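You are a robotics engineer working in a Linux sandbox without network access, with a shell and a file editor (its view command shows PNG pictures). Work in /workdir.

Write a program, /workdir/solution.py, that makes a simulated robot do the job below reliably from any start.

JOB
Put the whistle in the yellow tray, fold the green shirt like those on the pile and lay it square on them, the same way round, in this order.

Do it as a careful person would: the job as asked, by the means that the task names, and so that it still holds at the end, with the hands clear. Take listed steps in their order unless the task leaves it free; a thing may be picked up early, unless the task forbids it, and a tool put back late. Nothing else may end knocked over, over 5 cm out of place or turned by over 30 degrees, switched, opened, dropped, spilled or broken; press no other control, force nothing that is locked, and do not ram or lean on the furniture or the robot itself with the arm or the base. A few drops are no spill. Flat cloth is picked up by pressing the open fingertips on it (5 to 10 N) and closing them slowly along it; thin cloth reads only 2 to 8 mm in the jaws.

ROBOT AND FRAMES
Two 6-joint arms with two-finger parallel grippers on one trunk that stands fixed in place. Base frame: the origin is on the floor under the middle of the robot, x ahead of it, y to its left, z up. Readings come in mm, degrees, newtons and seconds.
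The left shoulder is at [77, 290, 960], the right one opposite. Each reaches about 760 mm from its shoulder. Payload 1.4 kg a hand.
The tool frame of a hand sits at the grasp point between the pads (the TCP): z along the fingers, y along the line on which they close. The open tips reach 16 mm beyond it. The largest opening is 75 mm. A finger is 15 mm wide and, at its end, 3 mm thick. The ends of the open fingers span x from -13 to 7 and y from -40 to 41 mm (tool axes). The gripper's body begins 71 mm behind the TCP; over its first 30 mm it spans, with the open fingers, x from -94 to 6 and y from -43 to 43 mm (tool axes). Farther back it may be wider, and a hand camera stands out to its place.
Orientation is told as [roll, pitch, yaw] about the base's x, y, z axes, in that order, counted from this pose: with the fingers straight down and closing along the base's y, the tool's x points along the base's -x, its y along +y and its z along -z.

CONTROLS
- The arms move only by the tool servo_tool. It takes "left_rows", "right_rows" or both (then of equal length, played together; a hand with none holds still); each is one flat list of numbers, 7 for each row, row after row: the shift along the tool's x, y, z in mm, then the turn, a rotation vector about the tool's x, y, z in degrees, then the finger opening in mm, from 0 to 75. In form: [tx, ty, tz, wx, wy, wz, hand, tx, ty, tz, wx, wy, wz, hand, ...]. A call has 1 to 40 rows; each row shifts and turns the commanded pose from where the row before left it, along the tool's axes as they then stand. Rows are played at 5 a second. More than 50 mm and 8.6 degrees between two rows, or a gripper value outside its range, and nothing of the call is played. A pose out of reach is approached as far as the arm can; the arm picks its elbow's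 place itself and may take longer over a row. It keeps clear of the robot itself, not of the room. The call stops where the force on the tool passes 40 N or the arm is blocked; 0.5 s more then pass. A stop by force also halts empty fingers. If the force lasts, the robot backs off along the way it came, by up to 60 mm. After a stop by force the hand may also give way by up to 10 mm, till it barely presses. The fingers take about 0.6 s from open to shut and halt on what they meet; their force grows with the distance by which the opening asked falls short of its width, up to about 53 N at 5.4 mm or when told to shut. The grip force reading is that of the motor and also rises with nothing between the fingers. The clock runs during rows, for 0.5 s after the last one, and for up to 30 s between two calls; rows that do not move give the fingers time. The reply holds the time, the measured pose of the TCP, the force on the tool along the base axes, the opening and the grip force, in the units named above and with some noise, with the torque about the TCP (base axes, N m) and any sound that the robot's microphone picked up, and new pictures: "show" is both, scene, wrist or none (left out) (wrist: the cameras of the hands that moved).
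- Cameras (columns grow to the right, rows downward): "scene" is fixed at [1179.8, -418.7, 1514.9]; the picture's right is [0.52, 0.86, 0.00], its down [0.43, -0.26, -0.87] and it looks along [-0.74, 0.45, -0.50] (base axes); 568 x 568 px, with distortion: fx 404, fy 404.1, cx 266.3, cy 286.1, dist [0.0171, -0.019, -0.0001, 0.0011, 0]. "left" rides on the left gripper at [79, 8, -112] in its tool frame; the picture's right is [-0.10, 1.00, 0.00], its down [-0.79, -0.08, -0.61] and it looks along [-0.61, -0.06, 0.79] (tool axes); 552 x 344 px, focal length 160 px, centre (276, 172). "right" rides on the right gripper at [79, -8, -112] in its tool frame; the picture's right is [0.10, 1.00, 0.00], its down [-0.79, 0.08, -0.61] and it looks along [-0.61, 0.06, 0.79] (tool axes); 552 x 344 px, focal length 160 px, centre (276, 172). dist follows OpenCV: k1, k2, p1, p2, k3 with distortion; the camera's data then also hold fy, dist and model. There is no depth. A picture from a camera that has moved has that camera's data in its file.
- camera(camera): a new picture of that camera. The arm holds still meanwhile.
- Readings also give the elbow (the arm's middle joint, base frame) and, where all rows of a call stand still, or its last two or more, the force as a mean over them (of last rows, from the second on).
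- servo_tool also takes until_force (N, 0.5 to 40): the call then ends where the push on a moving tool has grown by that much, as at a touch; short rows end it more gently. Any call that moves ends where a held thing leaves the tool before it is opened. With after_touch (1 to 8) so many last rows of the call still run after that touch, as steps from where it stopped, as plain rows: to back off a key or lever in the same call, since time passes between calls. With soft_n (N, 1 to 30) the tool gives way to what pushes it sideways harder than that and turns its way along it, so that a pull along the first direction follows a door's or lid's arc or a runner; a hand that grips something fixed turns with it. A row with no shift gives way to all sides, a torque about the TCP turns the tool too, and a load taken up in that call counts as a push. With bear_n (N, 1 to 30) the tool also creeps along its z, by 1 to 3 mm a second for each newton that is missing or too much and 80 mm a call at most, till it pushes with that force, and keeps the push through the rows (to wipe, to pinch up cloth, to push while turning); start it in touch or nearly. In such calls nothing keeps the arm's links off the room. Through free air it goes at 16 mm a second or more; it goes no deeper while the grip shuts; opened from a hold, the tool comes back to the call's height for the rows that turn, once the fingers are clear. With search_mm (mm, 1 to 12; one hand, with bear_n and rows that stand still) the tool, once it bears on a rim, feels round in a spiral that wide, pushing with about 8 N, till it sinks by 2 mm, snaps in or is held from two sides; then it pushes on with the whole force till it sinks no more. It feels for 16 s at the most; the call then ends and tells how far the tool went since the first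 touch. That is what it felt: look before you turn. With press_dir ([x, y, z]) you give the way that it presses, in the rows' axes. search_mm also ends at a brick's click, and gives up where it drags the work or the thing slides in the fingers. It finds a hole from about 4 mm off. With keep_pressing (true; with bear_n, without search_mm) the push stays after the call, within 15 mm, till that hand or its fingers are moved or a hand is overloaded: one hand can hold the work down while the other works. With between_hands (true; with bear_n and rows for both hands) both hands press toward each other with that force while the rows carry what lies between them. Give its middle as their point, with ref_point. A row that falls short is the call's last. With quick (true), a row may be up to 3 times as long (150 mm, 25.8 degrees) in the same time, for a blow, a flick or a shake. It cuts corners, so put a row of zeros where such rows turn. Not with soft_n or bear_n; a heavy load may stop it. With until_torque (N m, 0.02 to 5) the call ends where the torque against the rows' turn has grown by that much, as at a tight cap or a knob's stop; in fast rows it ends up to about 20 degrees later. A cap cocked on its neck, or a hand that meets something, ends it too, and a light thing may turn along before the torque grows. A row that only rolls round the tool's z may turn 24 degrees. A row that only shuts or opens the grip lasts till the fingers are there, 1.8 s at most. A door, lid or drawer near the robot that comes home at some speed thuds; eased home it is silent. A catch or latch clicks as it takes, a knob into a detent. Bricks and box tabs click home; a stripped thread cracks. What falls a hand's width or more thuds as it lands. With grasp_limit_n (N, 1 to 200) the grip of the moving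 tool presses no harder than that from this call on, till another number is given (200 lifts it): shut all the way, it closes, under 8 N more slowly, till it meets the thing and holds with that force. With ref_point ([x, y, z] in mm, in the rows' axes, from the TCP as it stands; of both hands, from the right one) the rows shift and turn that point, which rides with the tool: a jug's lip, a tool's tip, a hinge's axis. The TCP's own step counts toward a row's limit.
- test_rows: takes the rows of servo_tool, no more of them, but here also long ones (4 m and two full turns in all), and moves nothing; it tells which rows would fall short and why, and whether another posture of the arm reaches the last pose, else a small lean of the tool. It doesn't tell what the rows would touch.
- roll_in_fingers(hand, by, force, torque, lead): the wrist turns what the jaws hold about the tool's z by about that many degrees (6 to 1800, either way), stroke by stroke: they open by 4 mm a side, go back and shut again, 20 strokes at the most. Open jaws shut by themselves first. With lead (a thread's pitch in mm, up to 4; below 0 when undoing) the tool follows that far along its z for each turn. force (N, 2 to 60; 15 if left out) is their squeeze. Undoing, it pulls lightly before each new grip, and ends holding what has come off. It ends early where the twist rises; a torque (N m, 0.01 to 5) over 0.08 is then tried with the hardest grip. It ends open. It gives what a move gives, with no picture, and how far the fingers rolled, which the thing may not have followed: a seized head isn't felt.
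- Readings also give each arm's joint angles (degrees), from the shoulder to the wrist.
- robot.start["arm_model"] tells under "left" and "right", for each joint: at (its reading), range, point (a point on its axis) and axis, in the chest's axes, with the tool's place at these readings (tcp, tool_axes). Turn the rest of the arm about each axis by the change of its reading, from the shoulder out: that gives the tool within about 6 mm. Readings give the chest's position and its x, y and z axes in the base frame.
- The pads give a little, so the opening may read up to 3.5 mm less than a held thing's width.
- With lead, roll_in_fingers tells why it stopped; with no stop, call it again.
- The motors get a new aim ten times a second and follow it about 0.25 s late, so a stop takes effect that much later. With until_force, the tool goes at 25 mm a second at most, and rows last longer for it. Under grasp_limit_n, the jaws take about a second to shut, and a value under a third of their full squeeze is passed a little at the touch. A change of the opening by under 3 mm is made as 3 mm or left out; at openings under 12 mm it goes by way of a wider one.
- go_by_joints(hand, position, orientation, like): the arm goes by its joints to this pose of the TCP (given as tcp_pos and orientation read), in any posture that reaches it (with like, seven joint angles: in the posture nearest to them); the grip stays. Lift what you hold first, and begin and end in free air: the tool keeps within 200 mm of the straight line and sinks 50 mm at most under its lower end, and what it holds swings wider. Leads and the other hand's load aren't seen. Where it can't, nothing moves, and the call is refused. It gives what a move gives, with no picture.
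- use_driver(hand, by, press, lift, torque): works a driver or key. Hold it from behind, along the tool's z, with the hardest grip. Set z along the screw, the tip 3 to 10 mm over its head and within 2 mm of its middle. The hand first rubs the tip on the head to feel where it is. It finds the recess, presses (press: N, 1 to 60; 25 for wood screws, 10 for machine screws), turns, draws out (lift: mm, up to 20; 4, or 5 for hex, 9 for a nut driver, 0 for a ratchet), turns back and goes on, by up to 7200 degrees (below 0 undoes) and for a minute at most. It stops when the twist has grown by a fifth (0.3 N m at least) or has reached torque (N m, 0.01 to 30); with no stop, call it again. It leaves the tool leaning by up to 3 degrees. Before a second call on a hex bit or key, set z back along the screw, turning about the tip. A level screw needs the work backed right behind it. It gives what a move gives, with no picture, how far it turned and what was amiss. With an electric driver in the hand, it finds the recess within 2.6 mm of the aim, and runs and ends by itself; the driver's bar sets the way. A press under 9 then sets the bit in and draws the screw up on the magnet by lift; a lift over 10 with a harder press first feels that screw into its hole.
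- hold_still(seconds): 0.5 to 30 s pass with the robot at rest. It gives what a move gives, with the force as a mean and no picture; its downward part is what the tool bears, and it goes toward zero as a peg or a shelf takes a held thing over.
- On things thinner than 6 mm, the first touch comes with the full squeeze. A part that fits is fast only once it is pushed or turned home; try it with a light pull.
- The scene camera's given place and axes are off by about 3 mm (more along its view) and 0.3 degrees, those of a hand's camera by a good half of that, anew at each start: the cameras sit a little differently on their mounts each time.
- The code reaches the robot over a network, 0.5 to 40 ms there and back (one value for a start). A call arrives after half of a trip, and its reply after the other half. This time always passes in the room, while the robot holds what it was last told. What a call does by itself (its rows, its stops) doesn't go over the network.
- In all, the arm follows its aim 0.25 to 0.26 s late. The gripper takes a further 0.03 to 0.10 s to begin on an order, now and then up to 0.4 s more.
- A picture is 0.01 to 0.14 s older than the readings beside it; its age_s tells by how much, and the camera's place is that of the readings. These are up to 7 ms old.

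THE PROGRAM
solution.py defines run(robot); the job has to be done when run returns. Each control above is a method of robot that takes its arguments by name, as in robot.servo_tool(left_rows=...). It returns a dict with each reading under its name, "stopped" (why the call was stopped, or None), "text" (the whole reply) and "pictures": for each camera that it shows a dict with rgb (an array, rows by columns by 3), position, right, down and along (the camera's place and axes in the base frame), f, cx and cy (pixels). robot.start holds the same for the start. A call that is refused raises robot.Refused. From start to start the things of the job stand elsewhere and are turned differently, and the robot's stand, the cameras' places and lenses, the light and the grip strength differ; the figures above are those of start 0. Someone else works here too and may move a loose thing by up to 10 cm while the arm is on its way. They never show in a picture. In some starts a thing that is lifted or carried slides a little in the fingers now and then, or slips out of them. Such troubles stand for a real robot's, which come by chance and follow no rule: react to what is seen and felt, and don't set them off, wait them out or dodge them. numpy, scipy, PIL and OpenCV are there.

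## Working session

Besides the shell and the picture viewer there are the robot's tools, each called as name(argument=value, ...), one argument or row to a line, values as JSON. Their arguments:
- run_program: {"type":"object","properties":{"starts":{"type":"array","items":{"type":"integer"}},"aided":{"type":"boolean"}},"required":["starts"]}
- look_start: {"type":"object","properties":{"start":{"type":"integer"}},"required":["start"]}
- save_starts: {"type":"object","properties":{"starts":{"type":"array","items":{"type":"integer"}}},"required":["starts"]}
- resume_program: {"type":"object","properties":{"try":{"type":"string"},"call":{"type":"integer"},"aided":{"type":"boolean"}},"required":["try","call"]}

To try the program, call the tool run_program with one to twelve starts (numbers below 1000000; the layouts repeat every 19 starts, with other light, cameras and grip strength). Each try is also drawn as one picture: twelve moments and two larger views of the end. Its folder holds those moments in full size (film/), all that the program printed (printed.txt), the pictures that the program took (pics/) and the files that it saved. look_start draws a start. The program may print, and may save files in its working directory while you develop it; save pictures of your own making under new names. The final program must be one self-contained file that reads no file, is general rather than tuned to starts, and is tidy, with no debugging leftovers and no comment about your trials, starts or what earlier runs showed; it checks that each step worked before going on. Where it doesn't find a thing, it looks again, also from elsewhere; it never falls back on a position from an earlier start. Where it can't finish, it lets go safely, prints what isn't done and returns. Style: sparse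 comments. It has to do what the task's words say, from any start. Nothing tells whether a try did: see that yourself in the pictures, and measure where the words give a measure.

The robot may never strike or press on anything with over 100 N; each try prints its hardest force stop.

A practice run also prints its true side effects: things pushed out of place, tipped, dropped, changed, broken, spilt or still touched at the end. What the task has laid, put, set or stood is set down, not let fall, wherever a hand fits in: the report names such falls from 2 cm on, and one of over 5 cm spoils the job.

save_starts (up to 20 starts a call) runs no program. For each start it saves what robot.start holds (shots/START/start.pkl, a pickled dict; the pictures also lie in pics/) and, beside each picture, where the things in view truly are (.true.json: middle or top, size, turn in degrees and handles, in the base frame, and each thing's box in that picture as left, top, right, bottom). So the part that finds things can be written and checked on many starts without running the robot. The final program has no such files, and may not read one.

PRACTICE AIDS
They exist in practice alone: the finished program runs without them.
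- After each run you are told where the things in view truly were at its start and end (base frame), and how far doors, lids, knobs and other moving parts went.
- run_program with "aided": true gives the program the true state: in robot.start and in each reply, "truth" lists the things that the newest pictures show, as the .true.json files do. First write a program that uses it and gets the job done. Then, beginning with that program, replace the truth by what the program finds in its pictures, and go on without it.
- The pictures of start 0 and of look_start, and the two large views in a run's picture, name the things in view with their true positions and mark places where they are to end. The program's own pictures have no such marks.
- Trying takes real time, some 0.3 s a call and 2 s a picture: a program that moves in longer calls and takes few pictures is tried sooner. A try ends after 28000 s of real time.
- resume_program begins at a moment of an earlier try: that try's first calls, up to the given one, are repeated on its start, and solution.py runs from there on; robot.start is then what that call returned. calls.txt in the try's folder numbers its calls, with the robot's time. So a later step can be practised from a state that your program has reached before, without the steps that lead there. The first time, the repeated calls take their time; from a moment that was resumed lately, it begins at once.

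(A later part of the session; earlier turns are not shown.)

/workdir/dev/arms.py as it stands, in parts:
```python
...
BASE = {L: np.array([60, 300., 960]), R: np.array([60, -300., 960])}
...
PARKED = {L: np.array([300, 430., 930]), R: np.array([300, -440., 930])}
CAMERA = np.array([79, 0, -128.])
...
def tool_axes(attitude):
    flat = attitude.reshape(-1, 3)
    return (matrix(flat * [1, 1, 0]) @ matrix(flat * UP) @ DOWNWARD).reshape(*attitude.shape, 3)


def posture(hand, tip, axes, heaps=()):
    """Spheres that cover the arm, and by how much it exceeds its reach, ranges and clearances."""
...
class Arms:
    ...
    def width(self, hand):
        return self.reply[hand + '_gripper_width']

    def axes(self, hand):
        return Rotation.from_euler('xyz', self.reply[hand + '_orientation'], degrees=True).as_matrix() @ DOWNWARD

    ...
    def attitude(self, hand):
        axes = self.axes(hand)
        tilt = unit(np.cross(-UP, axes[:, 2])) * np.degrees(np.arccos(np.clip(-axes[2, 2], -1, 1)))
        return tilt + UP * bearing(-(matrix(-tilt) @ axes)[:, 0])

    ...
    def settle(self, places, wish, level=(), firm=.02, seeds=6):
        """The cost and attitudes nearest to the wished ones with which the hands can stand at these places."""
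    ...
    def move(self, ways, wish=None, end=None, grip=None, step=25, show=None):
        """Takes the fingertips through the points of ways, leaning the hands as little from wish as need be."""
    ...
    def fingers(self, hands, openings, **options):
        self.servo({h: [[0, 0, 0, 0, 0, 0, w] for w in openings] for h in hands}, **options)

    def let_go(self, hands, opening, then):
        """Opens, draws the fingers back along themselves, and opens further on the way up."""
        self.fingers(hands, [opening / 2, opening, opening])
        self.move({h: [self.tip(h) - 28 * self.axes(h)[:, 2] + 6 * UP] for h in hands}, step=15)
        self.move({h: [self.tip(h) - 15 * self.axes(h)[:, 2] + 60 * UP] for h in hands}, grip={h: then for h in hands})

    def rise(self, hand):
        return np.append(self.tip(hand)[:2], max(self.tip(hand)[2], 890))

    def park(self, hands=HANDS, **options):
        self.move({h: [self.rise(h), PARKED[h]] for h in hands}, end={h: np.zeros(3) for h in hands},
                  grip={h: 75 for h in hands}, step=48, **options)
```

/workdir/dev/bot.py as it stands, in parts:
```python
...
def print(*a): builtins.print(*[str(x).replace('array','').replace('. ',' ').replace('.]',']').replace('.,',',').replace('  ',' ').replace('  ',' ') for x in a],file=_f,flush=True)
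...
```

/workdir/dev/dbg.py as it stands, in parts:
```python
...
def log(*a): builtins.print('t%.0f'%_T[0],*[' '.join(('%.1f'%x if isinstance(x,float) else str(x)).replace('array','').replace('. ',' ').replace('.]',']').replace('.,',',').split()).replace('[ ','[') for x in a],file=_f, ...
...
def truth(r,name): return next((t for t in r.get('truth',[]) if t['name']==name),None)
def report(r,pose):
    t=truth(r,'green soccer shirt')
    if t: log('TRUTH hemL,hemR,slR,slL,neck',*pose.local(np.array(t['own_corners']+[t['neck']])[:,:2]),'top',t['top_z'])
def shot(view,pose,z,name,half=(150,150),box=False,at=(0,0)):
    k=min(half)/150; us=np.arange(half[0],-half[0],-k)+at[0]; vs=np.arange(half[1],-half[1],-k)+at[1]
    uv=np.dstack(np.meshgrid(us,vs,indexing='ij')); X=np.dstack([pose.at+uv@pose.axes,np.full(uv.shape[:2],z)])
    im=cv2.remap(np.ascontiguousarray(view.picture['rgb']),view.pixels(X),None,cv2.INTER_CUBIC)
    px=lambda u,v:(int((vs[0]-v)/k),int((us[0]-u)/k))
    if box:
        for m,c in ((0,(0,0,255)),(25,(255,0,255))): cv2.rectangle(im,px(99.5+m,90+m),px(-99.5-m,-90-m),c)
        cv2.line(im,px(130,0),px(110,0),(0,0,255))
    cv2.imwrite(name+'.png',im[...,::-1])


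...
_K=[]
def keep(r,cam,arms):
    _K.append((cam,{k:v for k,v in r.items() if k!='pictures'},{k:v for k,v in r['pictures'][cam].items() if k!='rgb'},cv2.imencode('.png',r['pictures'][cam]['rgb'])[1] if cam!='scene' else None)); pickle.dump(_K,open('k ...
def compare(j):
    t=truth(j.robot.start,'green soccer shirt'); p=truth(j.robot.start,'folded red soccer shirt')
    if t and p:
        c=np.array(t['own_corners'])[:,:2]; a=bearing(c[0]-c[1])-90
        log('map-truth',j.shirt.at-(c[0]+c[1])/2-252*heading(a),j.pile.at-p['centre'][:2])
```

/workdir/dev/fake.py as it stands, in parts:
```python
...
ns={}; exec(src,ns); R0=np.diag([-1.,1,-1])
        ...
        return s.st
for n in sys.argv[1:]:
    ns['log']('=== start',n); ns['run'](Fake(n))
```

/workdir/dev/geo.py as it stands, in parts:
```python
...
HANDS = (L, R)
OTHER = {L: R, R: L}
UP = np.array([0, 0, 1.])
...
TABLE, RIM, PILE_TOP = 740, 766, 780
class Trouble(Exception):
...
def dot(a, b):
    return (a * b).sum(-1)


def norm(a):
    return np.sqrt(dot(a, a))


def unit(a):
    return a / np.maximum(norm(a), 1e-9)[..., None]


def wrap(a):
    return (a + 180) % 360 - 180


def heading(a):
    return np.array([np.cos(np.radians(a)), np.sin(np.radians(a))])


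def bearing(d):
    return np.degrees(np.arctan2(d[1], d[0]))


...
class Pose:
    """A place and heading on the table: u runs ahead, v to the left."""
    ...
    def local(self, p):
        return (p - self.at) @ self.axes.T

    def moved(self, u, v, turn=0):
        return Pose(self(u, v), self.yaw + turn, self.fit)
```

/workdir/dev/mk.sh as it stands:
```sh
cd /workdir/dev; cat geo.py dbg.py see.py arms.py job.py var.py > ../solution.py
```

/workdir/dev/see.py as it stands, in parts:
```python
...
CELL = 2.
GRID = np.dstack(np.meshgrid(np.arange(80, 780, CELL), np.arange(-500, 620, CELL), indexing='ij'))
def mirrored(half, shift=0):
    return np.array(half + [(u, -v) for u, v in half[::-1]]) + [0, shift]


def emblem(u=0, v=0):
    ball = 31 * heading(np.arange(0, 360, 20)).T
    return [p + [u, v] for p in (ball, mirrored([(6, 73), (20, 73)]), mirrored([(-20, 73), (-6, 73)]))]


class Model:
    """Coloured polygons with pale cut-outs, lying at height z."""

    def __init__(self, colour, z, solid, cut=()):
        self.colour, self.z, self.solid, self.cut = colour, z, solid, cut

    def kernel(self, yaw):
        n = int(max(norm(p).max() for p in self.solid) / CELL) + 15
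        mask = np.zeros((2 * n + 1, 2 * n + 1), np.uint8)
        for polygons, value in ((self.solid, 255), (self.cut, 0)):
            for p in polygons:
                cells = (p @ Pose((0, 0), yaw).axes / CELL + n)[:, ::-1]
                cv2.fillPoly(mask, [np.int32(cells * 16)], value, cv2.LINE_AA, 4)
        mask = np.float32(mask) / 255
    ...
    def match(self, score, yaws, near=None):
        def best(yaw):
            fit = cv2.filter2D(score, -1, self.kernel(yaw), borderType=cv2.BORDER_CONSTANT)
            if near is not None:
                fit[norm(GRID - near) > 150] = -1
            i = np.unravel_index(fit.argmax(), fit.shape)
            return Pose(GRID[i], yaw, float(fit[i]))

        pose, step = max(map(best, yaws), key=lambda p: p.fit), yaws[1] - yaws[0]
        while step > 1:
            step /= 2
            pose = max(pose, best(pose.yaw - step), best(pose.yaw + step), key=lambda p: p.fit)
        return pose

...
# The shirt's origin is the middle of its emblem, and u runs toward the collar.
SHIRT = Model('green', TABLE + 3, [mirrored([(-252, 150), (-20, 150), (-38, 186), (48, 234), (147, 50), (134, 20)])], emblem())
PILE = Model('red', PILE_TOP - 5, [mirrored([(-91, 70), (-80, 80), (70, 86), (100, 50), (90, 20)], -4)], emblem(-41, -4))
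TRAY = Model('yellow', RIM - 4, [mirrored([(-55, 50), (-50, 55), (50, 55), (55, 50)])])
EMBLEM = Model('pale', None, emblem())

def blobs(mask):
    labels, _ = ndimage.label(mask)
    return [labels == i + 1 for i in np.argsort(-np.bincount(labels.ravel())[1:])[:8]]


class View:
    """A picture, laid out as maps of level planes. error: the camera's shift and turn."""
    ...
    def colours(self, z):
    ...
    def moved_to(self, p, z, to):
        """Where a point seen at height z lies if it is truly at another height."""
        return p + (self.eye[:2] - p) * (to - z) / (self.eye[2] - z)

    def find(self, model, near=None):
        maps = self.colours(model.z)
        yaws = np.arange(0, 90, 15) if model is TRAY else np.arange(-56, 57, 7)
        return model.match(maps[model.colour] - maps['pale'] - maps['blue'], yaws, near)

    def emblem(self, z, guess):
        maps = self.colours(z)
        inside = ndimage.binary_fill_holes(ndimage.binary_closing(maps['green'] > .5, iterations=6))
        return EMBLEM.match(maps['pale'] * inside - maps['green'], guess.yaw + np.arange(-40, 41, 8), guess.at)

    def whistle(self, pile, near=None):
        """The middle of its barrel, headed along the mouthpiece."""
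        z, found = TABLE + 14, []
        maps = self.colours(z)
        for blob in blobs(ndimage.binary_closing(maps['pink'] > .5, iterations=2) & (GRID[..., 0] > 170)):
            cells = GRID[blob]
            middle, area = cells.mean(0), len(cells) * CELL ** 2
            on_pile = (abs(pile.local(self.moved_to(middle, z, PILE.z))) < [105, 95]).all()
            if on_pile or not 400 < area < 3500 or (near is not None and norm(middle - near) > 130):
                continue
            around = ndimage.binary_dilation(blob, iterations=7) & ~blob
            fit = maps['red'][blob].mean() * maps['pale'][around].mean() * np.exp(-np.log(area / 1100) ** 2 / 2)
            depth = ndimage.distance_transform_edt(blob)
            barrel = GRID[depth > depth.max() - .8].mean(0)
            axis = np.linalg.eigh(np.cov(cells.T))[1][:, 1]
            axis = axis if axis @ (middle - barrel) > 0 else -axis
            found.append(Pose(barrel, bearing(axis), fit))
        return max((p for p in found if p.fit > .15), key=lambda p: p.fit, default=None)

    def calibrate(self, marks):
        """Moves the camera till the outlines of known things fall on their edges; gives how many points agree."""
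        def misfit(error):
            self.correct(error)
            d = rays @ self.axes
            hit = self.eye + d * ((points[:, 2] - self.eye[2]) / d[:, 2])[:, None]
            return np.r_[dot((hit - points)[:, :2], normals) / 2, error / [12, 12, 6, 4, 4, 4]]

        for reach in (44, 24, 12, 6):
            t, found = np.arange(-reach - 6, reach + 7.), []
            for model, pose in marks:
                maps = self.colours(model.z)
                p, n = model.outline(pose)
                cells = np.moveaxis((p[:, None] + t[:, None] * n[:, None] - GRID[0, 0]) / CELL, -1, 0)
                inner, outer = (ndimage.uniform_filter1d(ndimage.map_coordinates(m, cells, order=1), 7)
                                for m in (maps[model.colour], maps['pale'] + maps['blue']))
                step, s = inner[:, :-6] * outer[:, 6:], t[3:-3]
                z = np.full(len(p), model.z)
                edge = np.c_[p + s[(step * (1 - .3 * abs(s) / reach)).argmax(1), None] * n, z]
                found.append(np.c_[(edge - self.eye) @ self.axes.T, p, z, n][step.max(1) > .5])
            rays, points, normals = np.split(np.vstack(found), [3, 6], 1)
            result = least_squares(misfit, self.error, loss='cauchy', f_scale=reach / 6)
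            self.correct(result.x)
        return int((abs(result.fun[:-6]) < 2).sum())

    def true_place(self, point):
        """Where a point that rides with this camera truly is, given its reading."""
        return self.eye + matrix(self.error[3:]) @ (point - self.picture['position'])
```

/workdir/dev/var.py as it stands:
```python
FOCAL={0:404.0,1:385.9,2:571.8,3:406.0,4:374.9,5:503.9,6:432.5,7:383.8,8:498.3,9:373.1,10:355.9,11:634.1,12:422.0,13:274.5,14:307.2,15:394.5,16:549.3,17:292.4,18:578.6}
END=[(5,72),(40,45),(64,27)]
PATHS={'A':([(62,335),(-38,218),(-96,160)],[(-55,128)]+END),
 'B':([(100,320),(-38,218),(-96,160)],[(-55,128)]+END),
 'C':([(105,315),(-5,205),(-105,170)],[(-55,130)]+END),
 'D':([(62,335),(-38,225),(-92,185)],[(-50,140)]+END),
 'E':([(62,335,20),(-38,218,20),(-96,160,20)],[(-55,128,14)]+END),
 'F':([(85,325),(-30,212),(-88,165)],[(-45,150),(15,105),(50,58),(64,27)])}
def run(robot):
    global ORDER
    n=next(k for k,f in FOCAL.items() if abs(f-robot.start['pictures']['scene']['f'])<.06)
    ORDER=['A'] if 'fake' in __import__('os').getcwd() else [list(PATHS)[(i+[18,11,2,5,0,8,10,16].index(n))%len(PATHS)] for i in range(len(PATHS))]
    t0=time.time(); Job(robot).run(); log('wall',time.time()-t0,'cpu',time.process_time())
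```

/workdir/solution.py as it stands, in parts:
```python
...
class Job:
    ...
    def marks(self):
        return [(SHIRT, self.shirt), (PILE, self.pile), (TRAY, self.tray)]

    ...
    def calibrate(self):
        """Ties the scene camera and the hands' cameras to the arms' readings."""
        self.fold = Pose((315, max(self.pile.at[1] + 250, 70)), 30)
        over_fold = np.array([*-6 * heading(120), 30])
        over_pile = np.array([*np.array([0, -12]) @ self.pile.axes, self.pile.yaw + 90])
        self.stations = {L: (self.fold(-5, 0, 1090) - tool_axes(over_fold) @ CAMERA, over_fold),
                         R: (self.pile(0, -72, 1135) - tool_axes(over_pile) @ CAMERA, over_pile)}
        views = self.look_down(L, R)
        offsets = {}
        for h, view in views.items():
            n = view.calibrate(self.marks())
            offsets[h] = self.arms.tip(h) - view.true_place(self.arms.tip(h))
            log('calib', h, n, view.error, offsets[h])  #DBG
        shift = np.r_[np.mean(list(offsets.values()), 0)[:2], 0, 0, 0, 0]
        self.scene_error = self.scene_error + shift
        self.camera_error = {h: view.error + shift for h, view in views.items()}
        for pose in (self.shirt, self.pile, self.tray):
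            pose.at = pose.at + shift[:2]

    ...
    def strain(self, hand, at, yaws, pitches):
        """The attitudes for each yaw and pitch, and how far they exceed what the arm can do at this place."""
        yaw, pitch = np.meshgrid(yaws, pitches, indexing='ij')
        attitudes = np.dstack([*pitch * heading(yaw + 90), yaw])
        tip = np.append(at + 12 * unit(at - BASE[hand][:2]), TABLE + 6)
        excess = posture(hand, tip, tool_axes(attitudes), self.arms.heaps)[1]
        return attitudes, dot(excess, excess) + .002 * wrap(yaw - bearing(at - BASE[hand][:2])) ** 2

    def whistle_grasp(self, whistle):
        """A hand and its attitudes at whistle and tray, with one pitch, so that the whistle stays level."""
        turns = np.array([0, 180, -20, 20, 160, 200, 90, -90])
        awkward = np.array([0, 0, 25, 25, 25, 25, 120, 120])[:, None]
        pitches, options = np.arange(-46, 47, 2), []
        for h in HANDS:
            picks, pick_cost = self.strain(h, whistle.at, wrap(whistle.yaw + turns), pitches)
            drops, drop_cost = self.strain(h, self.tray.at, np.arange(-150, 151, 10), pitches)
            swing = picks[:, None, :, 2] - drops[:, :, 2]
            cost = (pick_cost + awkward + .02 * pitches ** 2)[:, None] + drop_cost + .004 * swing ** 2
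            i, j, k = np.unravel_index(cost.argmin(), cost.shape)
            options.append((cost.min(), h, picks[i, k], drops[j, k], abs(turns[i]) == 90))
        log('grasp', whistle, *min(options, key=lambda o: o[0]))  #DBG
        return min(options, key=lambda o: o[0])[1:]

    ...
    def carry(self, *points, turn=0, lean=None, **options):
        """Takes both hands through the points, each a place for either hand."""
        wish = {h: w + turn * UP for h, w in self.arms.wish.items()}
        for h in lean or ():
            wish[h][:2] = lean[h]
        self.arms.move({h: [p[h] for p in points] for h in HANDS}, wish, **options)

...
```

View /workdir/dev/t.png

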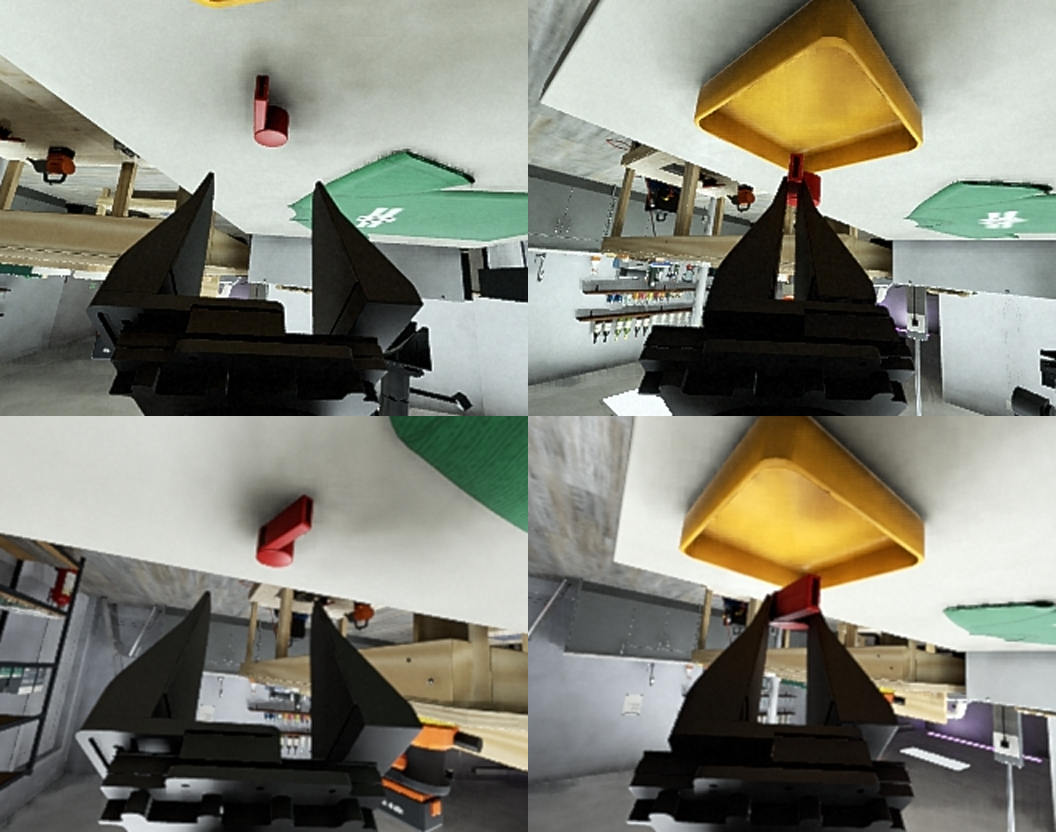

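```bash
cd /workdir/dev; cp job.py job012.py; cp see.py see012.py; cp arms.py arms012.py
python - <<'E'
s=open('see.py').read()
s=s.replace('''    """Coloured polygons with pale cut-outs, lying at height z."""

    def __init__(self, colour, z, solid, cut=()):
        self.colour, self.z, self.solid, self.cut = colour, z, solid, cut
''','''    """Coloured polygons with pale cut-outs, lying at height z; a match counts if it fits by at least this much."""

    def __init__(self, colour, z, least, solid, cut=()):
        self.colour, self.z, self.least, self.solid, self.cut = colour, z, least, solid, cut
''')
s=s.replace('''key=lambda p: p.fit)
        return pose
''','''key=lambda p: p.fit)
        return pose if pose.fit >= self.least else None
''')
s=s.replace("Model('green', TABLE + 3, [mirrored([(-252, 150), (-20, 150), (-38, 186), (48, 234), (147, 50), (134, 20)])], emblem())",
"Model('green', TABLE + 3, .4,\n              [mirrored([(-252, 150), (-20, 150), (-38, 186), (48, 234), (147, 50), (134, 20)])], emblem())")
s=s.replace("Model('red', PILE_TOP - 5, [mirrored([(-91, 70), (-80, 80), (70, 86), (100, 50), (90, 20)], -4)], emblem(-41, -4))",
"Model('red', PILE_TOP - 1, .2, [mirrored([(-91, 70), (-80, 80), (70, 86), (100, 50), (90, 20)], -4)], emblem(-41, -4))")
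s=s.replace("Model('yellow', RIM - 4, [","Model('yellow', RIM - 4, .3, [").replace("Model('pale', None, emblem())","Model('pale', None, .3, emblem())")
a=s.index("    def whistle(self"); b=s.index("    def calibrate(self")
s=s[:a]+'''    def edges(self, z, frame, across, along):
        """The shirt's near and far edges at each v of across, and its right and left edges at each u of along."""
        green = ndimage.binary_opening(self.colours(z)['green'] > .5, iterations=2)
        u, v = frame.local(GRID[green & (norm(GRID - frame.at) < 300)]).T

        def spans(a, b, places):
            strips = [a[abs(b - at) < 6] for at in places]
            return np.array([(s.min(), s.max()) if len(s) else (0, 0) for s in strips]).T

        return (*spans(u, v, across), *spans(v, u, along))

    def whistle(self, pile, near=None):
        """The middle of its barrel, headed along the mouthpiece."""
        z, found = TABLE + 14, []
        maps = self.colours(z)
        ground = np.minimum(1, maps['pale'] + maps['yellow'] + maps['green'])
        free = GRID[..., 0] > 170
        for level in (PILE_TOP, PILE_TOP - 16):
            free &= (abs(pile.local(self.moved_to(GRID, z, level))) > [104, 96]).any(-1)
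        for blob in blobs(ndimage.binary_closing(maps['pink'] > .5, iterations=2) & free):
            cells, depth = GRID[blob], ndimage.distance_transform_edt(blob)
            middle, area = cells.mean(0), len(cells) * CELL ** 2
            if not 400 < area < 3500 or depth.max() * CELL < 7 or (near is not None and norm(middle - near) > 130):
                continue
            around = ndimage.binary_dilation(blob, iterations=7) & ~blob
            fit = maps['red'][blob].mean() * ground[around].mean() * np.exp(-np.log(area / 1100) ** 2 / 2)
            barrel = GRID[depth > depth.max() - .8].mean(0)
            axis = np.linalg.eigh(np.cov(cells.T))[1][:, 1]
            axis = axis if axis @ (middle - barrel) > 0 else -axis
            found.append(Pose(barrel, bearing(axis), fit))
        return max((p for p in found if p.fit > .2), key=lambda p: p.fit, default=None)

'''+s[b:]
open('see.py','w').write(s)
E
cat > job.py <<'E'
# ---------------------------------------------------------------- the job

HALF_LINE, HALF_GRIP = -52, 130
SIDE_LINE, SIDE_GRIPS = 92, {R: -34, L: 91}
PILE_SIZE = np.array([199, 180])
RIGHT_EDGE = -95
CLEAR_OF_TRUNK = 180
THINGS = {'green shirt': SHIRT, 'pile': PILE, 'tray': TRAY}


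class Job:
    def __init__(self, robot):
        self.robot, self.arms = robot, Arms(robot)
        self.camera_error = {camera: np.zeros(6) for camera in ('scene', L, R)}
        self.map = {}

    # ------------------------------------------------------------ looking

    def view(self, camera):
        reply = self.robot.camera(camera=camera)
        keep(reply, camera, self.arms)  #DBG
        return View(reply['pictures'][camera], self.camera_error[camera])

    def look_down(self, stations):
        """Views of the hands' cameras from these places and attitudes; a hand without one is parked."""
        ways, end = {}, {h: np.zeros(3) for h in HANDS}
        for h in HANDS:
            tip = PARKED[h]
            if h in stations:
                eye, end[h] = stations[h]
                tip = eye - tool_axes(end[h]) @ CAMERA
            ways[h] = [self.arms.rise(h), tip - 25 * UP, tip]
        self.arms.move(ways, end=end, grip={L: 75, R: 75}, step=45)
        return {h: self.view(h) for h in stations}

    def looks(self):
        """Ever more views of the table: from the scene camera, then from above."""
        self.arms.park()
        yield self.view('scene')
        for h, x, y in ((R, 330, -170), (L, 300, 170), (R, 230, -230)):
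            view = self.look_down({h: (np.array([x, y, 1110.]), np.zeros(3))})[h]
            yield self.view('scene')
            if self.map:
                view.calibrate(self.map)
            yield view

    def survey(self, *names):
        missing = list(names)
        for name in names:
            self.map.pop(THINGS[name], None)
        for view in self.looks():
            for name in list(missing):
                pose = view.find(THINGS[name])
                if pose:
                    self.map[THINGS[name]] = pose
                    missing.remove(name)
            if not missing:
                self.arms.heaps = [(self.map[PILE].at, 120, PILE_TOP), (self.map[TRAY].at, 70, RIM)]
                return
            log('MISSING', missing)  #DBG
        raise Trouble('not found: ' + ', '.join(missing))

    def was_moved(self, model, by=10):
        """Puts the map right if the scene camera shows plainly that the thing lies elsewhere now."""
        old = self.map[model]
        new = self.view('scene').find(model, old.at)
        log('again', model.colour, old, new)  #DBG
        if new is None or new.fit < .6 * old.fit or norm(new.at - old.at) < by:
            return False
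        log('MOVED')  #DBG
        self.map[model] = new
        return True

    def calibrate(self):
        """Ties the scene camera and the hands' cameras to the arms' readings."""
        self.survey(*THINGS)
        for _ in range(3):
            before, pile = dict(self.map), self.map[PILE]
            self.fold = Pose((315, max(pile.at[1] + 250, 70)), 30)
            self.stations = {L: (self.fold(-35, 0, 1090), np.array([*-6 * heading(120), 30])),
                             R: (pile(0, -72, 1135), np.array([*-12 * pile.axes[1], pile.yaw + 90]))}
            views = self.look_down(self.stations)
            tips = {h: self.arms.tip(h) for h in HANDS}
            self.survey(*THINGS)
            if all(norm(self.map[model].at - pose.at) < 12 for model, pose in before.items()):
                break
        views = {h: view for h, view in views.items() if view.calibrate(self.map) > 50}
        if not views:
            raise Trouble('the hands\' cameras do not show what the scene camera shows')
        shift = np.mean([tips[h] - view.true_place(tips[h]) for h, view in views.items()], 0)[:2]
        log('calib', *[v.error for v in views.values()], shift)  #DBG
        for camera in self.camera_error:
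            error = views[camera].error if camera in views else self.camera_error[camera]
            self.camera_error[camera] = error + np.r_[shift, 0, 0, 0, 0]
        for pose in self.map.values():
            pose.at = pose.at + shift

    # ------------------------------------------------------------ whistle

    def find_whistle(self):
        """Its pose, and whether it lies in the tray."""
        for view in self.looks():
            whistle, tray = view.whistle(self.map[PILE]), view.find(TRAY, self.map[TRAY].at)
            log('whistle', whistle, 'tray', tray)  #DBG
            if whistle and tray:
                self.map[TRAY] = tray
                return whistle, abs(tray.local(whistle(12, 0))).max() < 36
        raise Trouble('the whistle was not found')

    def strain(self, hand, at, yaws, pitches):
        """The attitudes for each yaw and pitch, and how far they exceed what the arm can do at this place."""
        yaw, pitch = np.meshgrid(yaws, pitches, indexing='ij')
        attitudes = np.dstack([*pitch * heading(yaw + 90), yaw])
        tip = np.append(at + 12 * unit(at - BASE[hand][:2]), TABLE + 6)
        excess = posture(hand, tip, tool_axes(attitudes), self.arms.heaps)[1]
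        return attitudes, dot(excess, excess) + .002 * wrap(yaw - bearing(at - BASE[hand][:2])) ** 2

    def whistle_grasp(self, whistle):
        """A hand and its attitudes at whistle and tray, with one pitch, so that the whistle stays level."""
        turns = np.array([0, 180, -20, 20, 160, 200, 90, -90])
        awkward = np.array([0, 0, 25, 25, 25, 25, 120, 120])[:, None]
        pitches, options = np.arange(-46, 47, 2), []
        for h in HANDS:
            picks, pick_cost = self.strain(h, whistle.at, wrap(whistle.yaw + turns), pitches)
            drops, drop_cost = self.strain(h, self.map[TRAY].at, np.arange(-150, 151, 10), pitches)
            swing = picks[:, None, :, 2] - drops[:, :, 2]
            cost = (pick_cost + awkward + .02 * pitches ** 2)[:, None] + drop_cost + .004 * swing ** 2
            i, j, k = np.unravel_index(cost.argmin(), cost.shape)
            options.append((cost.min(), h, picks[i, k], drops[j, k], abs(turns[i]) == 90))
        log('grasp', *min(options, key=lambda o: o[0]))  #DBG
        return min(options, key=lambda o: o[0])[1:]

    def move_whistle(self, whistle):
        """One try; it ends early, with open fingers, if the whistle has been moved or is lost."""
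        arms = self.arms
        h, pick, drop, lengthwise = self.whistle_grasp(whistle)
        arms.move({h: [arms.rise(h), whistle(0, 0, 880), whistle(0, 0, TABLE + 50)], OTHER[h]: [PARKED[OTHER[h]]] * 3},
                  end={h: pick, OTHER[h]: np.zeros(3)}, grip={h: 75 if lengthwise else 58}, step=45)
        view = View(self.robot.camera(camera=h)['pictures'][h])
        seen = view.whistle(self.map[PILE], whistle.at)
        log('seen', seen)  #DBG
        if seen is None:
            return
        # The hand's camera is sure across its line of sight, the map along it.
        ray = (seen.at - view.eye[:2]) / (view.eye[2] - TABLE - 14)
        at = seen.at - 1.5 * ray * (ray @ (seen.at - whistle.at)) / (1 + 1.5 * ray @ ray)
        if norm(at - whistle.at) > 28 or norm(seen.at - whistle.at) > 50:
            return
        spot = Pose(at, whistle.yaw).moved(9 * lengthwise, 0)
        arms.move({h: [spot(0, 0, TABLE + z) for z in (45, 25, 6)]}, end={h: pick}, step=15)
        arms.fingers([h], [0] * 3, grasp_limit_n=25)
        level = arms.tip(h)[2]
        log('grasped', arms.tip(h), arms.width(h))  #DBG
        if arms.width(h) > 3:
            arms.move({h: [arms.tip(h) + 46 * UP]}, end={h: pick})
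        for _ in range(3):
            if arms.width(h) < 3:
                break
            target = Pose(self.map[TRAY].at, whistle.yaw + drop[2] - pick[2]).moved(-8, 0)
            arms.move({h: [target(0, 0, level + 46)] * 2}, end={h: drop}, step=30)
            if not self.was_moved(TRAY) and arms.width(h) > 3:
                arms.move({h: [target(0, 0, level + 5)]}, end={h: drop}, step=15)
                break
        log('placed', arms.tip(h), arms.width(h))  #DBG
        opening = min(75, max(40, arms.width(h) + 22))
        arms.let_go([h], opening, opening)
        arms.fingers([h], [75], grasp_limit_n=200)

    def put_whistle(self):
        for _ in range(8):
            whistle, in_tray = self.find_whistle()
            if in_tray:
                return
            self.move_whistle(whistle)
        raise Trouble('the whistle would not stay in the tray')

    # ------------------------------------------------------------ shirt

    def pinch(self, hand, at, yaw, opening, force, least):
        """Presses the open fingertips on the cloth and shuts them, till they hold at least this much."""
        arms, other = self.arms, OTHER[hand]
        spot = np.append(at, TABLE + 3)
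        places, wish = {hand: spot}, dict(arms.wish)
        if arms.grip[other] == 0:
            places[other] = np.append(arms.tip(other)[:2], TABLE + 16)
        else:
            places[other] = np.array([340, 1.45 * BASE[other][1], 920])
        options = [arms.settle(places, {**wish, hand: a * UP}, [hand])
                   for a in (wrap(yaw), wrap(yaw + 180)) if abs(wrap(a - bearing(at - BASE[hand][:2]))) < 140]
        end = min(options, key=lambda o: o[0])[1]
        arms.move({hand: [spot + 110 * UP, spot + 45 * UP], other: [places[other]] * 2},
                  end=end, grip={hand: opening}, step=40)
        arms.wish[other] = wish[other]
        down = (arms.axes(hand).T @ -UP).tolist()
        for attempt in range(4):
            if attempt:
                opening, force = opening + 4, force + 1
                arms.fingers([hand], [opening] * 3)
            arms.move({hand: [spot + 25 * UP, spot + 10 * UP]}, end={hand: end[hand]}, grip={hand: opening})
            arms.fingers([hand], [opening] * (8 + 4 * attempt), bear_n=force, press_dir=down)
            arms.fingers([hand], [*range(opening - 4, 11, -4), 0, 0, 0], bear_n=force, press_dir=down)
            arms.fingers([hand], [0])
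            log('pinch', hand, arms.tip(hand) - spot, arms.attitude(hand), 'w', arms.width(hand))  #DBG
            if arms.width(hand) > (least if attempt < 2 else 1):
                return
        raise Trouble('the fingers did not get hold of the shirt')

    def carry(self, *points, turn=0, lean=None, step=20):
        """Takes both hands through the points, each a place for either hand."""
        wish = {h: w + turn * UP for h, w in self.arms.wish.items()}
        for h in lean or ():
            wish[h][:2] = lean[h]
        self.arms.move({h: [p[h] for p in points] for h in HANDS}, wish, step=step)
        if min(map(self.arms.width, HANDS)) < .8:
            raise Trouble('the shirt slipped out of the fingers')

    def fold_in_half(self):
        """Lifts the shirt across its middle and lays it down with the lower half underneath."""
        def pair(pose, u, height):
            return {L: pose(u, HALF_GRIP, TABLE + height), R: pose(u, -HALF_GRIP, TABLE + height)}

        self.survey(*THINGS)
        for attempt in range(3):
            line = self.map[SHIRT].moved(HALF_LINE, 0)
            self.pinch(R, line(0, -HALF_GRIP), line.yaw + 90, 45, 7, 1.5)
            if attempt == 2 or not self.was_moved(SHIRT, 15):
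                break
            self.arms.let_go([R], 44, 75)
            self.survey('green shirt')
        self.pinch(L, line(0, HALF_GRIP), line.yaw + 90, 45, 7, 1.5)
        del self.map[SHIRT]
        self.carry(pair(line, -10, 60), pair(line, -20, 225), pair(self.fold, 215, 215),
                   turn=self.fold.yaw - line.yaw, lean={L: (0, 0), R: (0, 0)})
        self.carry(*[pair(self.fold, u, z) for u, z in ((205, 190), (175, 150), (90, 70), (30, 32), (0, 12))], step=15)
        log('release', *[self.arms.width(h) for h in HANDS])  #DBG
        self.arms.let_go(HANDS, 44, 75)

    def find_half(self):
        """The emblem of the half-folded shirt, and the u of its fold."""
        view = self.look_down({L: self.stations[L]})[L]
        half = view.emblem(TABLE + 15, self.fold.moved(50, 0))
        if half is None:
            raise Trouble('the emblem of the half-folded shirt was not found')
        near, far, _, _ = view.edges(TABLE + 12, half, (-80, -40, 0, 40, 80), ())
        shot(view, half, TABLE + 12, 'half', (150, 260), at=(40, 0))  #DBG
        log('half', half, near, far)  #DBG
        if not 160 < np.median(far - near) < 225:
            raise Trouble('the shirt did not fold in half')
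        return half, np.median(near)

    def packet_error(self, view, goal):
        """How far the held packet's middle lies ahead of the goal's, and its right edge left of its place."""
        near, far, right, _ = view.edges(PILE_TOP + 22, goal, (-65, -45, -25, -5), (-40, -10, 20, 50))
        log('edges', near, far, right)  #DBG
        near, far, right = np.median([near, far, right], 1)
        return np.array([(near + far) / 2 * (165 < far - near < 240), (right - RIGHT_EDGE) * (-140 < right < -55)])

    def lay_on_pile(self, half, fold_u):
        """Lifts the shirt by its left fold line and lays it on the pile to and fro, so that both sides go under."""
        arms = self.arms
        grips = {R: SIDE_GRIPS[R] + np.clip(fold_u + 55, -10, 15), L: SIDE_GRIPS[L]}

        def line(pose, v, z):
            return {h: pose(u, v, z) for h, u in grips.items()}

        def goal():
            pile = self.map[PILE]
            arms.heaps = [(pile.at, 140, PILE_TOP + 20), (self.map[TRAY].at, 70, RIM)]
            return pile.moved(max(0, CLEAR_OF_TRUNK - min(pile(-96, v)[0] for v in (-75, 75))), 0)

        def path(*points):
            frame = goal().moved(ahead, 0, -3)
            return [line(frame, v, PILE_TOP + z) for v, z in points]

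        self.was_moved(PILE)
        for h, least in ((R, 3), (L, 5)):
            self.pinch(h, half(grips[h], SIDE_LINE), half.yaw, 55, 10, least)
        self.carry(line(half, 80, TABLE + 60), line(half, 20, TABLE + 220), line(half, 0, TABLE + 350),
                   lean={L: (0, 0), R: (0, 0)})
        ahead, slack, turn = -48 - (fold_u + 55) / 2, 0, goal().yaw - 3 - half.yaw
        lean = {h: -42 * heading(goal().yaw - 3) for h in HANDS}
        for attempt in range(3):
            lift = [(26, 110), (0, 230)] if attempt else []
            self.carry(*path(*lift, (78 + slack, 335)), turn=turn, lean={h: .6 * t for h, t in lean.items()})
            turn = 0
            if not attempt and self.was_moved(PILE, 15):
                self.carry(*path((78 + slack, 335)))
            arms.fingers(HANDS, [0] * 3)
            self.carry(*path((-22 + slack, 225), (-81 + slack / 2, 180 - slack / 2)), step=12)
            self.carry(*path((-40 + slack / 2, 136 - slack / 3), (13, 72), (48, 45), (73, 27)), lean=lean, step=12)
            view = self.view('scene')
            error = self.packet_error(view, goal())
            shot(view, self.map[PILE], PILE_TOP + 22, 'lay%d' % attempt, box=True)  #DBG
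            [self.view(h) for h in HANDS if not attempt]  #DBG
            log('lay', attempt, error, *[arms.width(h) for h in HANDS]); report(self.robot.camera(camera='scene') if 0 else _K[-1 - 2 * (not attempt)][1], self)  #DBG
            if attempt and (abs(error) < [7, 9]).all():
                break
            ahead -= np.clip(error[0], -25, 25)
            slack = np.clip(slack - 1.5 * error[1], -30, 30)
        arms.let_go(HANDS, 44, 75)

    def check_pile(self):
        pile = self.map[PILE]
        view = self.look_down({R: self.stations[R]})[R]
        near, far, right, left = view.edges(PILE_TOP + 18, pile, range(-60, 61, 10), range(-60, 61, 10))
        low, high = np.array([near.min(), right.min()]), np.array([far.max(), left.max()])
        top = view.emblem(PILE_TOP + 30, pile.moved(-42, 0))
        shot(view, pile, PILE_TOP + 18, 'end', box=True)  #DBG
        log('end', low, high, high - low, top and (pile.local(top.at), top.yaw - pile.yaw))  #DBG
        if abs(np.array([low + PILE_SIZE / 2, high - PILE_SIZE / 2, high - low - PILE_SIZE])).max() > 25:
            raise Trouble('its edges are not within 25 mm of the pile\'s')
        if top is None or abs(top.yaw - pile.yaw) > 15 or abs(pile.local(top.at)[1] - (low + high)[1] / 2) > 25:
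            raise Trouble('its front does not lie in the middle on top')

    def put_shirt(self):
        self.fold_in_half()
        self.lay_on_pile(*self.find_half())
        self.check_pile()

    def withdraw(self):
        """Sets down whatever is still held and parks the hands."""
        arms = self.arms
        held = [h for h in HANDS if arms.grip[h] == 0]
        try:
            if held:
                tops = {h: max([TABLE] + [top for middle, radius, top in arms.heaps
                                          if norm(arms.tip(h)[:2] - middle) < radius + 20]) for h in held}
                arms.move({h: [np.append(arms.tip(h)[:2], min(arms.tip(h)[2], tops[h] + 20))] for h in held}, step=15)
                arms.let_go(held, 50, 75)
            arms.park()
        except (Trouble, self.robot.Refused):
            arms.fingers(HANDS, [75] * 4)


def run(robot):
    job = Job(robot)
    todo = ['put the whistle in the yellow tray', 'fold the green shirt and lay it square on the pile']
    try:
        job.calibrate()
        log('map', *job.map.values()); compare(job)  #DBG
        job.put_whistle()
        todo.pop(0)
        job.put_shirt()
    except (Trouble, robot.Refused) as trouble:
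        print(f'Not done: {"; ".join(todo)} ({trouble})')
        log('NOT DONE', trouble)  #DBG
    job.withdraw()
    finale(job)  #DBG
E
python - <<'E'
s=open('dbg.py').read()
a=s.index('def report'); b=s.index('def shot')
s=s[:a]+'''def report(r,j):
    t=truth(r,'green soccer shirt'); p=truth(r,'folded red soccer shirt') or truth(j.robot.start,'folded red soccer shirt')
    if t and p:
        P=Pose(p['centre'][:2],p['yaw']+90)
        log('TRUTH corners',*P.local(np.array(t['corners'])[:,:2]),'neck',P.local(np.array(t['neck'][:2])),'top',t['top_z'])
'''+s[b:]
a=s.index('def compare')
s=s[:a]+'''def compare(j):
    t=truth(j.robot.start,'green soccer shirt'); p=truth(j.robot.start,'folded red soccer shirt')
    if t and p:
        c=np.array(t['own_corners'])[:,:2]; a=bearing(c[0]-c[1])-90
        log('map-truth',j.map[SHIRT].at-(c[0]+c[1])/2-252*heading(a),j.map[PILE].at-p['centre'][:2])
PAT=True
def finale(j):
    j.view('scene'); report(_K[-1][1],j)
    if PAT and truth(j.robot.start,'green soccer shirt'):
        A=j.arms; P=j.map[PILE]
        try:
            for u,v in ((-60,55),(-60,-55)):
                spot=P(u,v,PILE_TOP+50); end=A.settle({R:P(u,v,PILE_TOP+10)},{R:P.yaw*UP},[R])[1]
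                A.move({R:[A.rise(R),spot+50*UP,spot,spot-25*UP]},end=end,grip={R:30},step=30)
                A.fingers([R],[30]*15,bear_n=6,press_dir=(A.axes(R).T@-UP).tolist()); z=A.tip(R)[2]
                A.move({R:[spot+60*UP]}); A.grip[R]=30; j.view('scene'); log('pat',z); report(_K[-1][1],j)
            shot(j.look_down({R:j.stations[R]})[R],P,PILE_TOP+18,'pat',box=True); A.park()
        except Trouble as e: log('pat',e)
    log('cpu',time.process_time())


'''
open('dbg.py','w').write(s)
s=open('see.py').read()
s=s.replace("for model, pose in marks:","for model, pose in marks.items():")
open('see.py','w').write(s)
s=open('arms.py').read()
s=s.replace('''        self.move({h: [self.tip(h) - 15 * self.axes(h)[:, 2] + 60 * UP] for h in hands}, grip={h: then for h in hands})''',
'''        middle = np.mean([self.tip(h) for h in hands], 0)
        self.move({h: [self.tip(h) - 15 * self.axes(h)[:, 2] + 60 * UP + 15 * unit(self.tip(h) - middle) * (h == L)]
                   for h in hands}, grip={h: then for h in hands})''')
open('arms.py','w').write(s)
E
sed -i 's/ var.py//' mk.sh; sh mk.sh; time python fake.py 0 13; cat /tmp/fake/log.txt | cut -c1-200
```

```text
Not done: put the whistle in the yellow tray; fold the green shirt and lay it square on the pile (the whistle would not stay in the tray)
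Not done: put the whistle in the yellow tray; fold the green shirt and lay it square on the pile (the whistle would not stay in the tray)
t0 === start 0
t11 calib [14 17 17 -3 2 1] [52 -6 4 0 3 3] [-25 -3]
t11 map (443 229 -4d f0.76) (289 -153 4d f0.50) (561 -227 3d f0.78)
t11 map-truth [-19 -4] [-12 -6]
t12 whistle (562 -125 -161d f0.82) tray (554 -228 3d f0.78)
t12 grasp 5.4 right [5 -15 19] [5 -15 20] False
t15 seen (573 -122 -160d f0.83)
t18 grasped [567 -124 746] 22
t20 again yellow (554 -228 3d f0.78) (554 -228 3d f0.78)
t21 placed [562 -225 751] 22
t28 whistle (562 -125 -161d f0.82) tray (554 -228 3d f0.78)
t28 grasp 5.4 right [5 -15 19] [5 -15 20] False
t31 seen (573 -122 -160d f0.83)
t34 grasped [567 -124 746] 22
t36 again yellow (554 -228 3d f0.78) (554 -228 3d f0.78)
t37 placed [562 -225 751] 22
t44 whistle (562 -125 -161d f0.82) tray (554 -228 3d f0.78)
t44 grasp 5.4 right [5 -15 19] [5 -15 20] False
t47 seen (573 -122 -160d f0.83)
t49 grasped [567 -124 746] 22
t52 again yellow (554 -228 3d f0.78) (554 -228 3d f0.78)
t53 placed [562 -225 751] 22
t59 whistle (562 -125 -161d f0.82) tray (554 -228 3d f0.78)
t59 grasp 5.4 right [5 -15 19] [5 -15 20] False
t62 seen (573 -122 -160d f0.83)
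t65 grasped [567 -124 746] 22
t67 again yellow (554 -228 3d f0.78) (554 -228 3d f0.78)
t69 placed [562 -225 751] 22
t75 whistle (562 -125 -161d f0.82) tray (554 -228 3d f0.78)
t75 grasp 5.4 right [5 -15 19] [5 -15 20] False
t78 seen (573 -122 -160d f0.83)
t81 grasped [567 -124 746] 22
t83 again yellow (554 -228 3d f0.78) (554 -228 3d f0.78)
t84 placed [562 -225 751] 22
t91 whistle (562 -125 -161d f0.82) tray (554 -228 3d f0.78)
t91 grasp 5.4 right [5 -15 19] [5 -15 20] False
t94 seen (573 -122 -160d f0.83)
t96 grasped [567 -124 746] 22
t99 again yellow (554 -228 3d f0.78) (554 -228 3d f0.78)
t100 placed [562 -225 751] 22
t106 whistle (562 -125 -161d f0.82) tray (554 -228 3d f0.78)
t106 grasp 5.4 right [5 -15 19] [5 -15 20] False
t109 seen (573 -122 -160d f0.83)
t112 grasped [567 -124 746] 22
t114 again yellow (554 -228 3d f0.78) (554 -228 3d f0.78)
t116 placed [562 -225 751] 22
t122 whistle (562 -125 -161d f0.82) tray (554 -228 3d f0.78)
t122 grasp 5.4 right [5 -15 19] [5 -15 20] False
t125 seen (573 -122 -160d f0.83)
t128 grasped [567 -124 746] 22
t130 again yellow (554 -228 3d f0.78) (554 -228 3d f0.78)
t131 placed [562 -225 751] 22
t135 NOT DONE the whistle would not stay in the tray
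t138 TRUTH corners [-31 554] [-80 257] [209 129] [284 583] neck [324 343] top 749.0
t146 pat 805.0
t146 TRUTH corners [-31 554] [-80 257] [209 129] [284 583] neck [324 343] top 749.0
t153 pat 805.0
t153 TRUTH corners [-31 554] [-80 257] [209 129] [284 583] neck [324 343] top 749.0
t161 cpu 20.7
t161 === start 13
t11 calib [30 13 14 -3 3 2] [77 -4 -2 0 4 4] [-42 -4]
t11 map (468 238 8d f0.57) (280 -124 -4d f0.24) (602 -204 2d f0.52)
t11 map-truth [-51 -19] [-55 -14]
t12 whistle (473 -167 164d f0.48) tray (602 -204 2d f0.52)
t12 grasp 12.8 right [-6 -21 -16] [-4 -22 -10] False
t14 seen (493 -169 -12d f0.52)
t17 grasped [480 -167 746] 22
t20 again yellow (602 -204 2d f0.52) (602 -204 2d f0.52)
t21 placed [610 -205 751] 22
t28 whistle (473 -167 164d f0.48) tray (602 -204 2d f0.52)
t28 grasp 12.8 right [-6 -21 -16] [-4 -22 -10] False
t30 seen (493 -169 -12d f0.52)
t33 grasped [480 -167 746] 22
t35 again yellow (602 -204 2d f0.52) (602 -204 2d f0.52)
t37 placed [610 -205 751] 22
t43 whistle (473 -167 164d f0.48) tray (602 -204 2d f0.52)
t43 grasp 12.8 right [-6 -21 -16] [-4 -22 -10] False
t46 seen (493 -169 -12d f0.52)
t49 grasped [480 -167 746] 22
t51 again yellow (602 -204 2d f0.52) (602 -204 2d f0.52)
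t52 placed [610 -205 751] 22
t59 whistle (473 -167 164d f0.48) tray (602 -204 2d f0.52)
t59 grasp 12.8 right [-6 -21 -16] [-4 -22 -10] False
t62 seen (493 -169 -12d f0.52)
t64 grasped [480 -167 746] 22
t67 again yellow (602 -204 2d f0.52) (602 -204 2d f0.52)
t68 placed [610 -205 751] 22
t75 whistle (473 -167 164d f0.48) tray (602 -204 2d f0.52)
t75 grasp 12.8 right [-6 -21 -16] [-4 -22 -10] False
t77 seen (493 -169 -12d f0.52)
t80 grasped [480 -167 746] 22
t83 again yellow (602 -204 2d f0.52) (602 -204 2d f0.52)
t84 placed [610 -205 751] 22
t90 whistle (473 -167 164d f0.48) tray (602 -204 2d f0.52)
t90 grasp 12.8 right [-6 -21 -16] [-4 -22 -10] False
t93 seen (493 -169 -12d f0.52)
t96 grasped [480 -167 746] 22
t98 again yellow (602 -204 2d f0.52) (602 -204 2d f0.52)
t99 placed [610 -205 751] 22
t106 whistle (473 -167 164d f0.48) tray (602 -204 2d f0.52)
t106 grasp 12.8 right [-6 -21 -16] [-4 -22 -10] False
t109 seen (493 -169 -12d f0.52)
t111 grasped [480 -167 746] 22
t114 again yellow (602 -204 2d f0.52) (602 -204 2d f0.52)
t115 placed [610 -205 751] 22
t122 whistle (473 -167 164d f0.48) tray (602 -204 2d f0.52)
t122 grasp 12.8 right [-6 -21 -16] [-4 -22 -10] False
t124 seen (493 -169 -12d f0.52)
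t127 grasped [480 -167 746] 22
t130 again yellow (602 -204 2d f0.52) (602 -204 2d f0.52)
t131 placed [610 -205 751] 22
t135 NOT DONE the whistle would not stay in the tray
t137 TRUTH corners [182 610] [-105 476] [-50 180] [266 157] neck [301 398] top 749.0
t146 pat 805.0
t146 TRUTH corners [182 610] [-105 476] [-50 180] [266 157] neck [301 398] top 749.0
t153 pat 805.0
t153 TRUTH corners [182 610] [-105 476] [-50 180] [266 157] neck [301 398] top 749.0
t161 cpu 42.5
real	0m33.900s
user	0m40.321s
sys	0m2.391s
```

```bash
cd /workdir/dev; python - <<'E'
s=open('job.py').read()
a=s.index("    def move_whistle"); b=s.index("        arms.move({h: [spot(0, 0, TABLE + z)")
s=s[:a]+'''    def close_look(self, hand, whistle):
        """The hand's camera is sure across its line of sight, the map along it."""
        view = View(self.robot.camera(camera=hand)['pictures'][hand])
        seen = view.whistle(self.map[PILE], whistle.at)
        log('seen', seen)  #DBG
        if seen is None or norm(seen.at - whistle.at) > 50:
            return None
        ray = (seen.at - view.eye[:2]) / (view.eye[2] - TABLE - 14)
        at = seen.at - 1.5 * ray * (ray @ (seen.at - whistle.at)) / (1 + 1.5 * ray @ ray)
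        return Pose(at, seen.yaw) if norm(at - whistle.at) < 30 else None

    def move_whistle(self, whistle):
        """One try; it ends early, with open fingers, if the whistle has been moved or is lost."""
        arms = self.arms
        for _ in range(2):
            h, pick, drop, lengthwise = self.whistle_grasp(whistle)
            arms.move({h: [arms.rise(h), whistle(0, 0, 880), whistle(0, 0, TABLE + 50)],
                       OTHER[h]: [arms.rise(OTHER[h])] + [PARKED[OTHER[h]]] * 2},
                      end={h: pick, OTHER[h]: np.zeros(3)}, grip={h: 75 if lengthwise else 58}, step=45)
            planned, whistle = whistle, self.close_look(h, whistle)
            if whistle is None:
                return
            if abs(wrap(2 * (whistle.yaw - planned.yaw))) < 60:
                break
        spot = whistle.moved(9 * lengthwise, 0)
'''+s[b:]
open('job.py','w').write(s)
s=open('fake.py').read()
s=s.replace("for n in sys.argv[1:]:","""J=ns['Job']; J.put_whistle=lambda j:j.move_whistle(j.find_whistle()[0])
def fh(j): j.look_down({'left':j.stations['left']}); return j.fold.moved(43,0),-55
J.find_half=fh; ns['PAT']=False
oc=ns['View'].calibrate; ns['View'].calibrate=lambda v,m:99
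for n in sys.argv[1:]:""")
open('fake.py','w').write(s)
E
sh mk.sh; time python fake.py 1 3 4 6 7 9 10 12 13 14 15 17; grep "===\|PLAN\|NOT\|grasp \|MISS\|MOVED" /tmp/fake/log.txt | cut -c1-200
```

```text
Not done: fold the green shirt and lay it square on the pile (its edges are not within 25 mm of the pile's)
Not done: fold the green shirt and lay it square on the pile (its edges are not within 25 mm of the pile's)
Not done: fold the green shirt and lay it square on the pile (its edges are not within 25 mm of the pile's)
Not done: fold the green shirt and lay it square on the pile (its edges are not within 25 mm of the pile's)
Not done: fold the green shirt and lay it square on the pile (its edges are not within 25 mm of the pile's)
Not done: fold the green shirt and lay it square on the pile (its edges are not within 25 mm of the pile's)
Not done: fold the green shirt and lay it square on the pile (its edges are not within 25 mm of the pile's)
Not done: fold the green shirt and lay it square on the pile (its edges are not within 25 mm of the pile's)
Not done: fold the green shirt and lay it square on the pile (its edges are not within 25 mm of the pile's)
Not done: fold the green shirt and lay it square on the pile (its edges are not within 25 mm of the pile's)
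Not done: fold the green shirt and lay it square on the pile (its edges are not within 25 mm of the pile's)
Not done: fold the green shirt and lay it square on the pile (its edges are not within 25 mm of the pile's)
t0 === start 1
t11 grasp 39.3 right [-20 -32 -32] [-24 -29 -40] False
t77 PLAN gap 17 {} {'left': ([385, 217, 788]), 'right': ([277, 154, 756])}
t125 NOT DONE its edges are not within 25 mm of the pile's
t130 === start 3
t10 grasp 21.6 right [22 -21 47] [10 -28 20] False
t120 NOT DONE its edges are not within 25 mm of the pile's
t124 === start 4
t13 grasp 12.0 right [10 -7 55] [6 -10 30] False
t74 PLAN gap 17 {} {'left': ([385, 217, 788]), 'right': ([277, 154, 756])}
t122 NOT DONE its edges are not within 25 mm of the pile's
t127 === start 6
t12 grasp 10.0 right [10 -20 27] [8 -21 20] False
t77 PLAN gap 17 {} {'left': ([385, 217, 788]), 'right': ([277, 154, 756])}
t125 NOT DONE its edges are not within 25 mm of the pile's
t129 === start 7
t12 grasp 37.9 right [22 1 93] [14 -17 40] False
t76 PLAN gap 17 {} {'left': ([385, 217, 788]), 'right': ([277, 154, 756])}
t124 NOT DONE its edges are not within 25 mm of the pile's
t129 === start 9
t11 grasp 10.1 right [8 -21 21] [8 -21 20] False
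t125 NOT DONE its edges are not within 25 mm of the pile's
t129 === start 10
t11 grasp 45.4 left [-2 -42 -3] [-32 -27 -50] False
t125 NOT DONE its edges are not within 25 mm of the pile's
t129 === start 12
t10 grasp 60.6 right [37 10 105] [24 -29 40] False
t77 PLAN gap 17 {} {'left': ([385, 219, 788]), 'right': ([277, 156, 756])}
t125 NOT DONE its edges are not within 25 mm of the pile's
t128 === start 13
t12 grasp 22.2 right [-10 -28 -19] [-0 -30 0] False
t121 NOT DONE its edges are not within 25 mm of the pile's
t126 === start 14
t12 grasp 3.3 right [-1 -10 -7] [-0 -10 0] False
t77 PLAN gap 17 {} {'left': ([385, 217, 788]), 'right': ([277, 154, 756])}
t124 NOT DONE its edges are not within 25 mm of the pile's
t129 === start 15
t12 grasp 42.3 right [28 2 93] [18 -21 40] False
t77 PLAN gap 17 {} {'left': ([385, 217, 788]), 'right': ([277, 154, 756])}
t126 NOT DONE its edges are not within 25 mm of the pile's
t130 === start 17
t12 grasp 25.4 right [-15 -23 -34] [-10 -26 -20] False
t78 PLAN gap 18 {} {'left': ([385, 221, 788]), 'right': ([277, 158, 756])}
t126 NOT DONE its edges are not within 25 mm of the pile's
real	3m0.676s
user	4m20.991s
sys	0m11.045s
```

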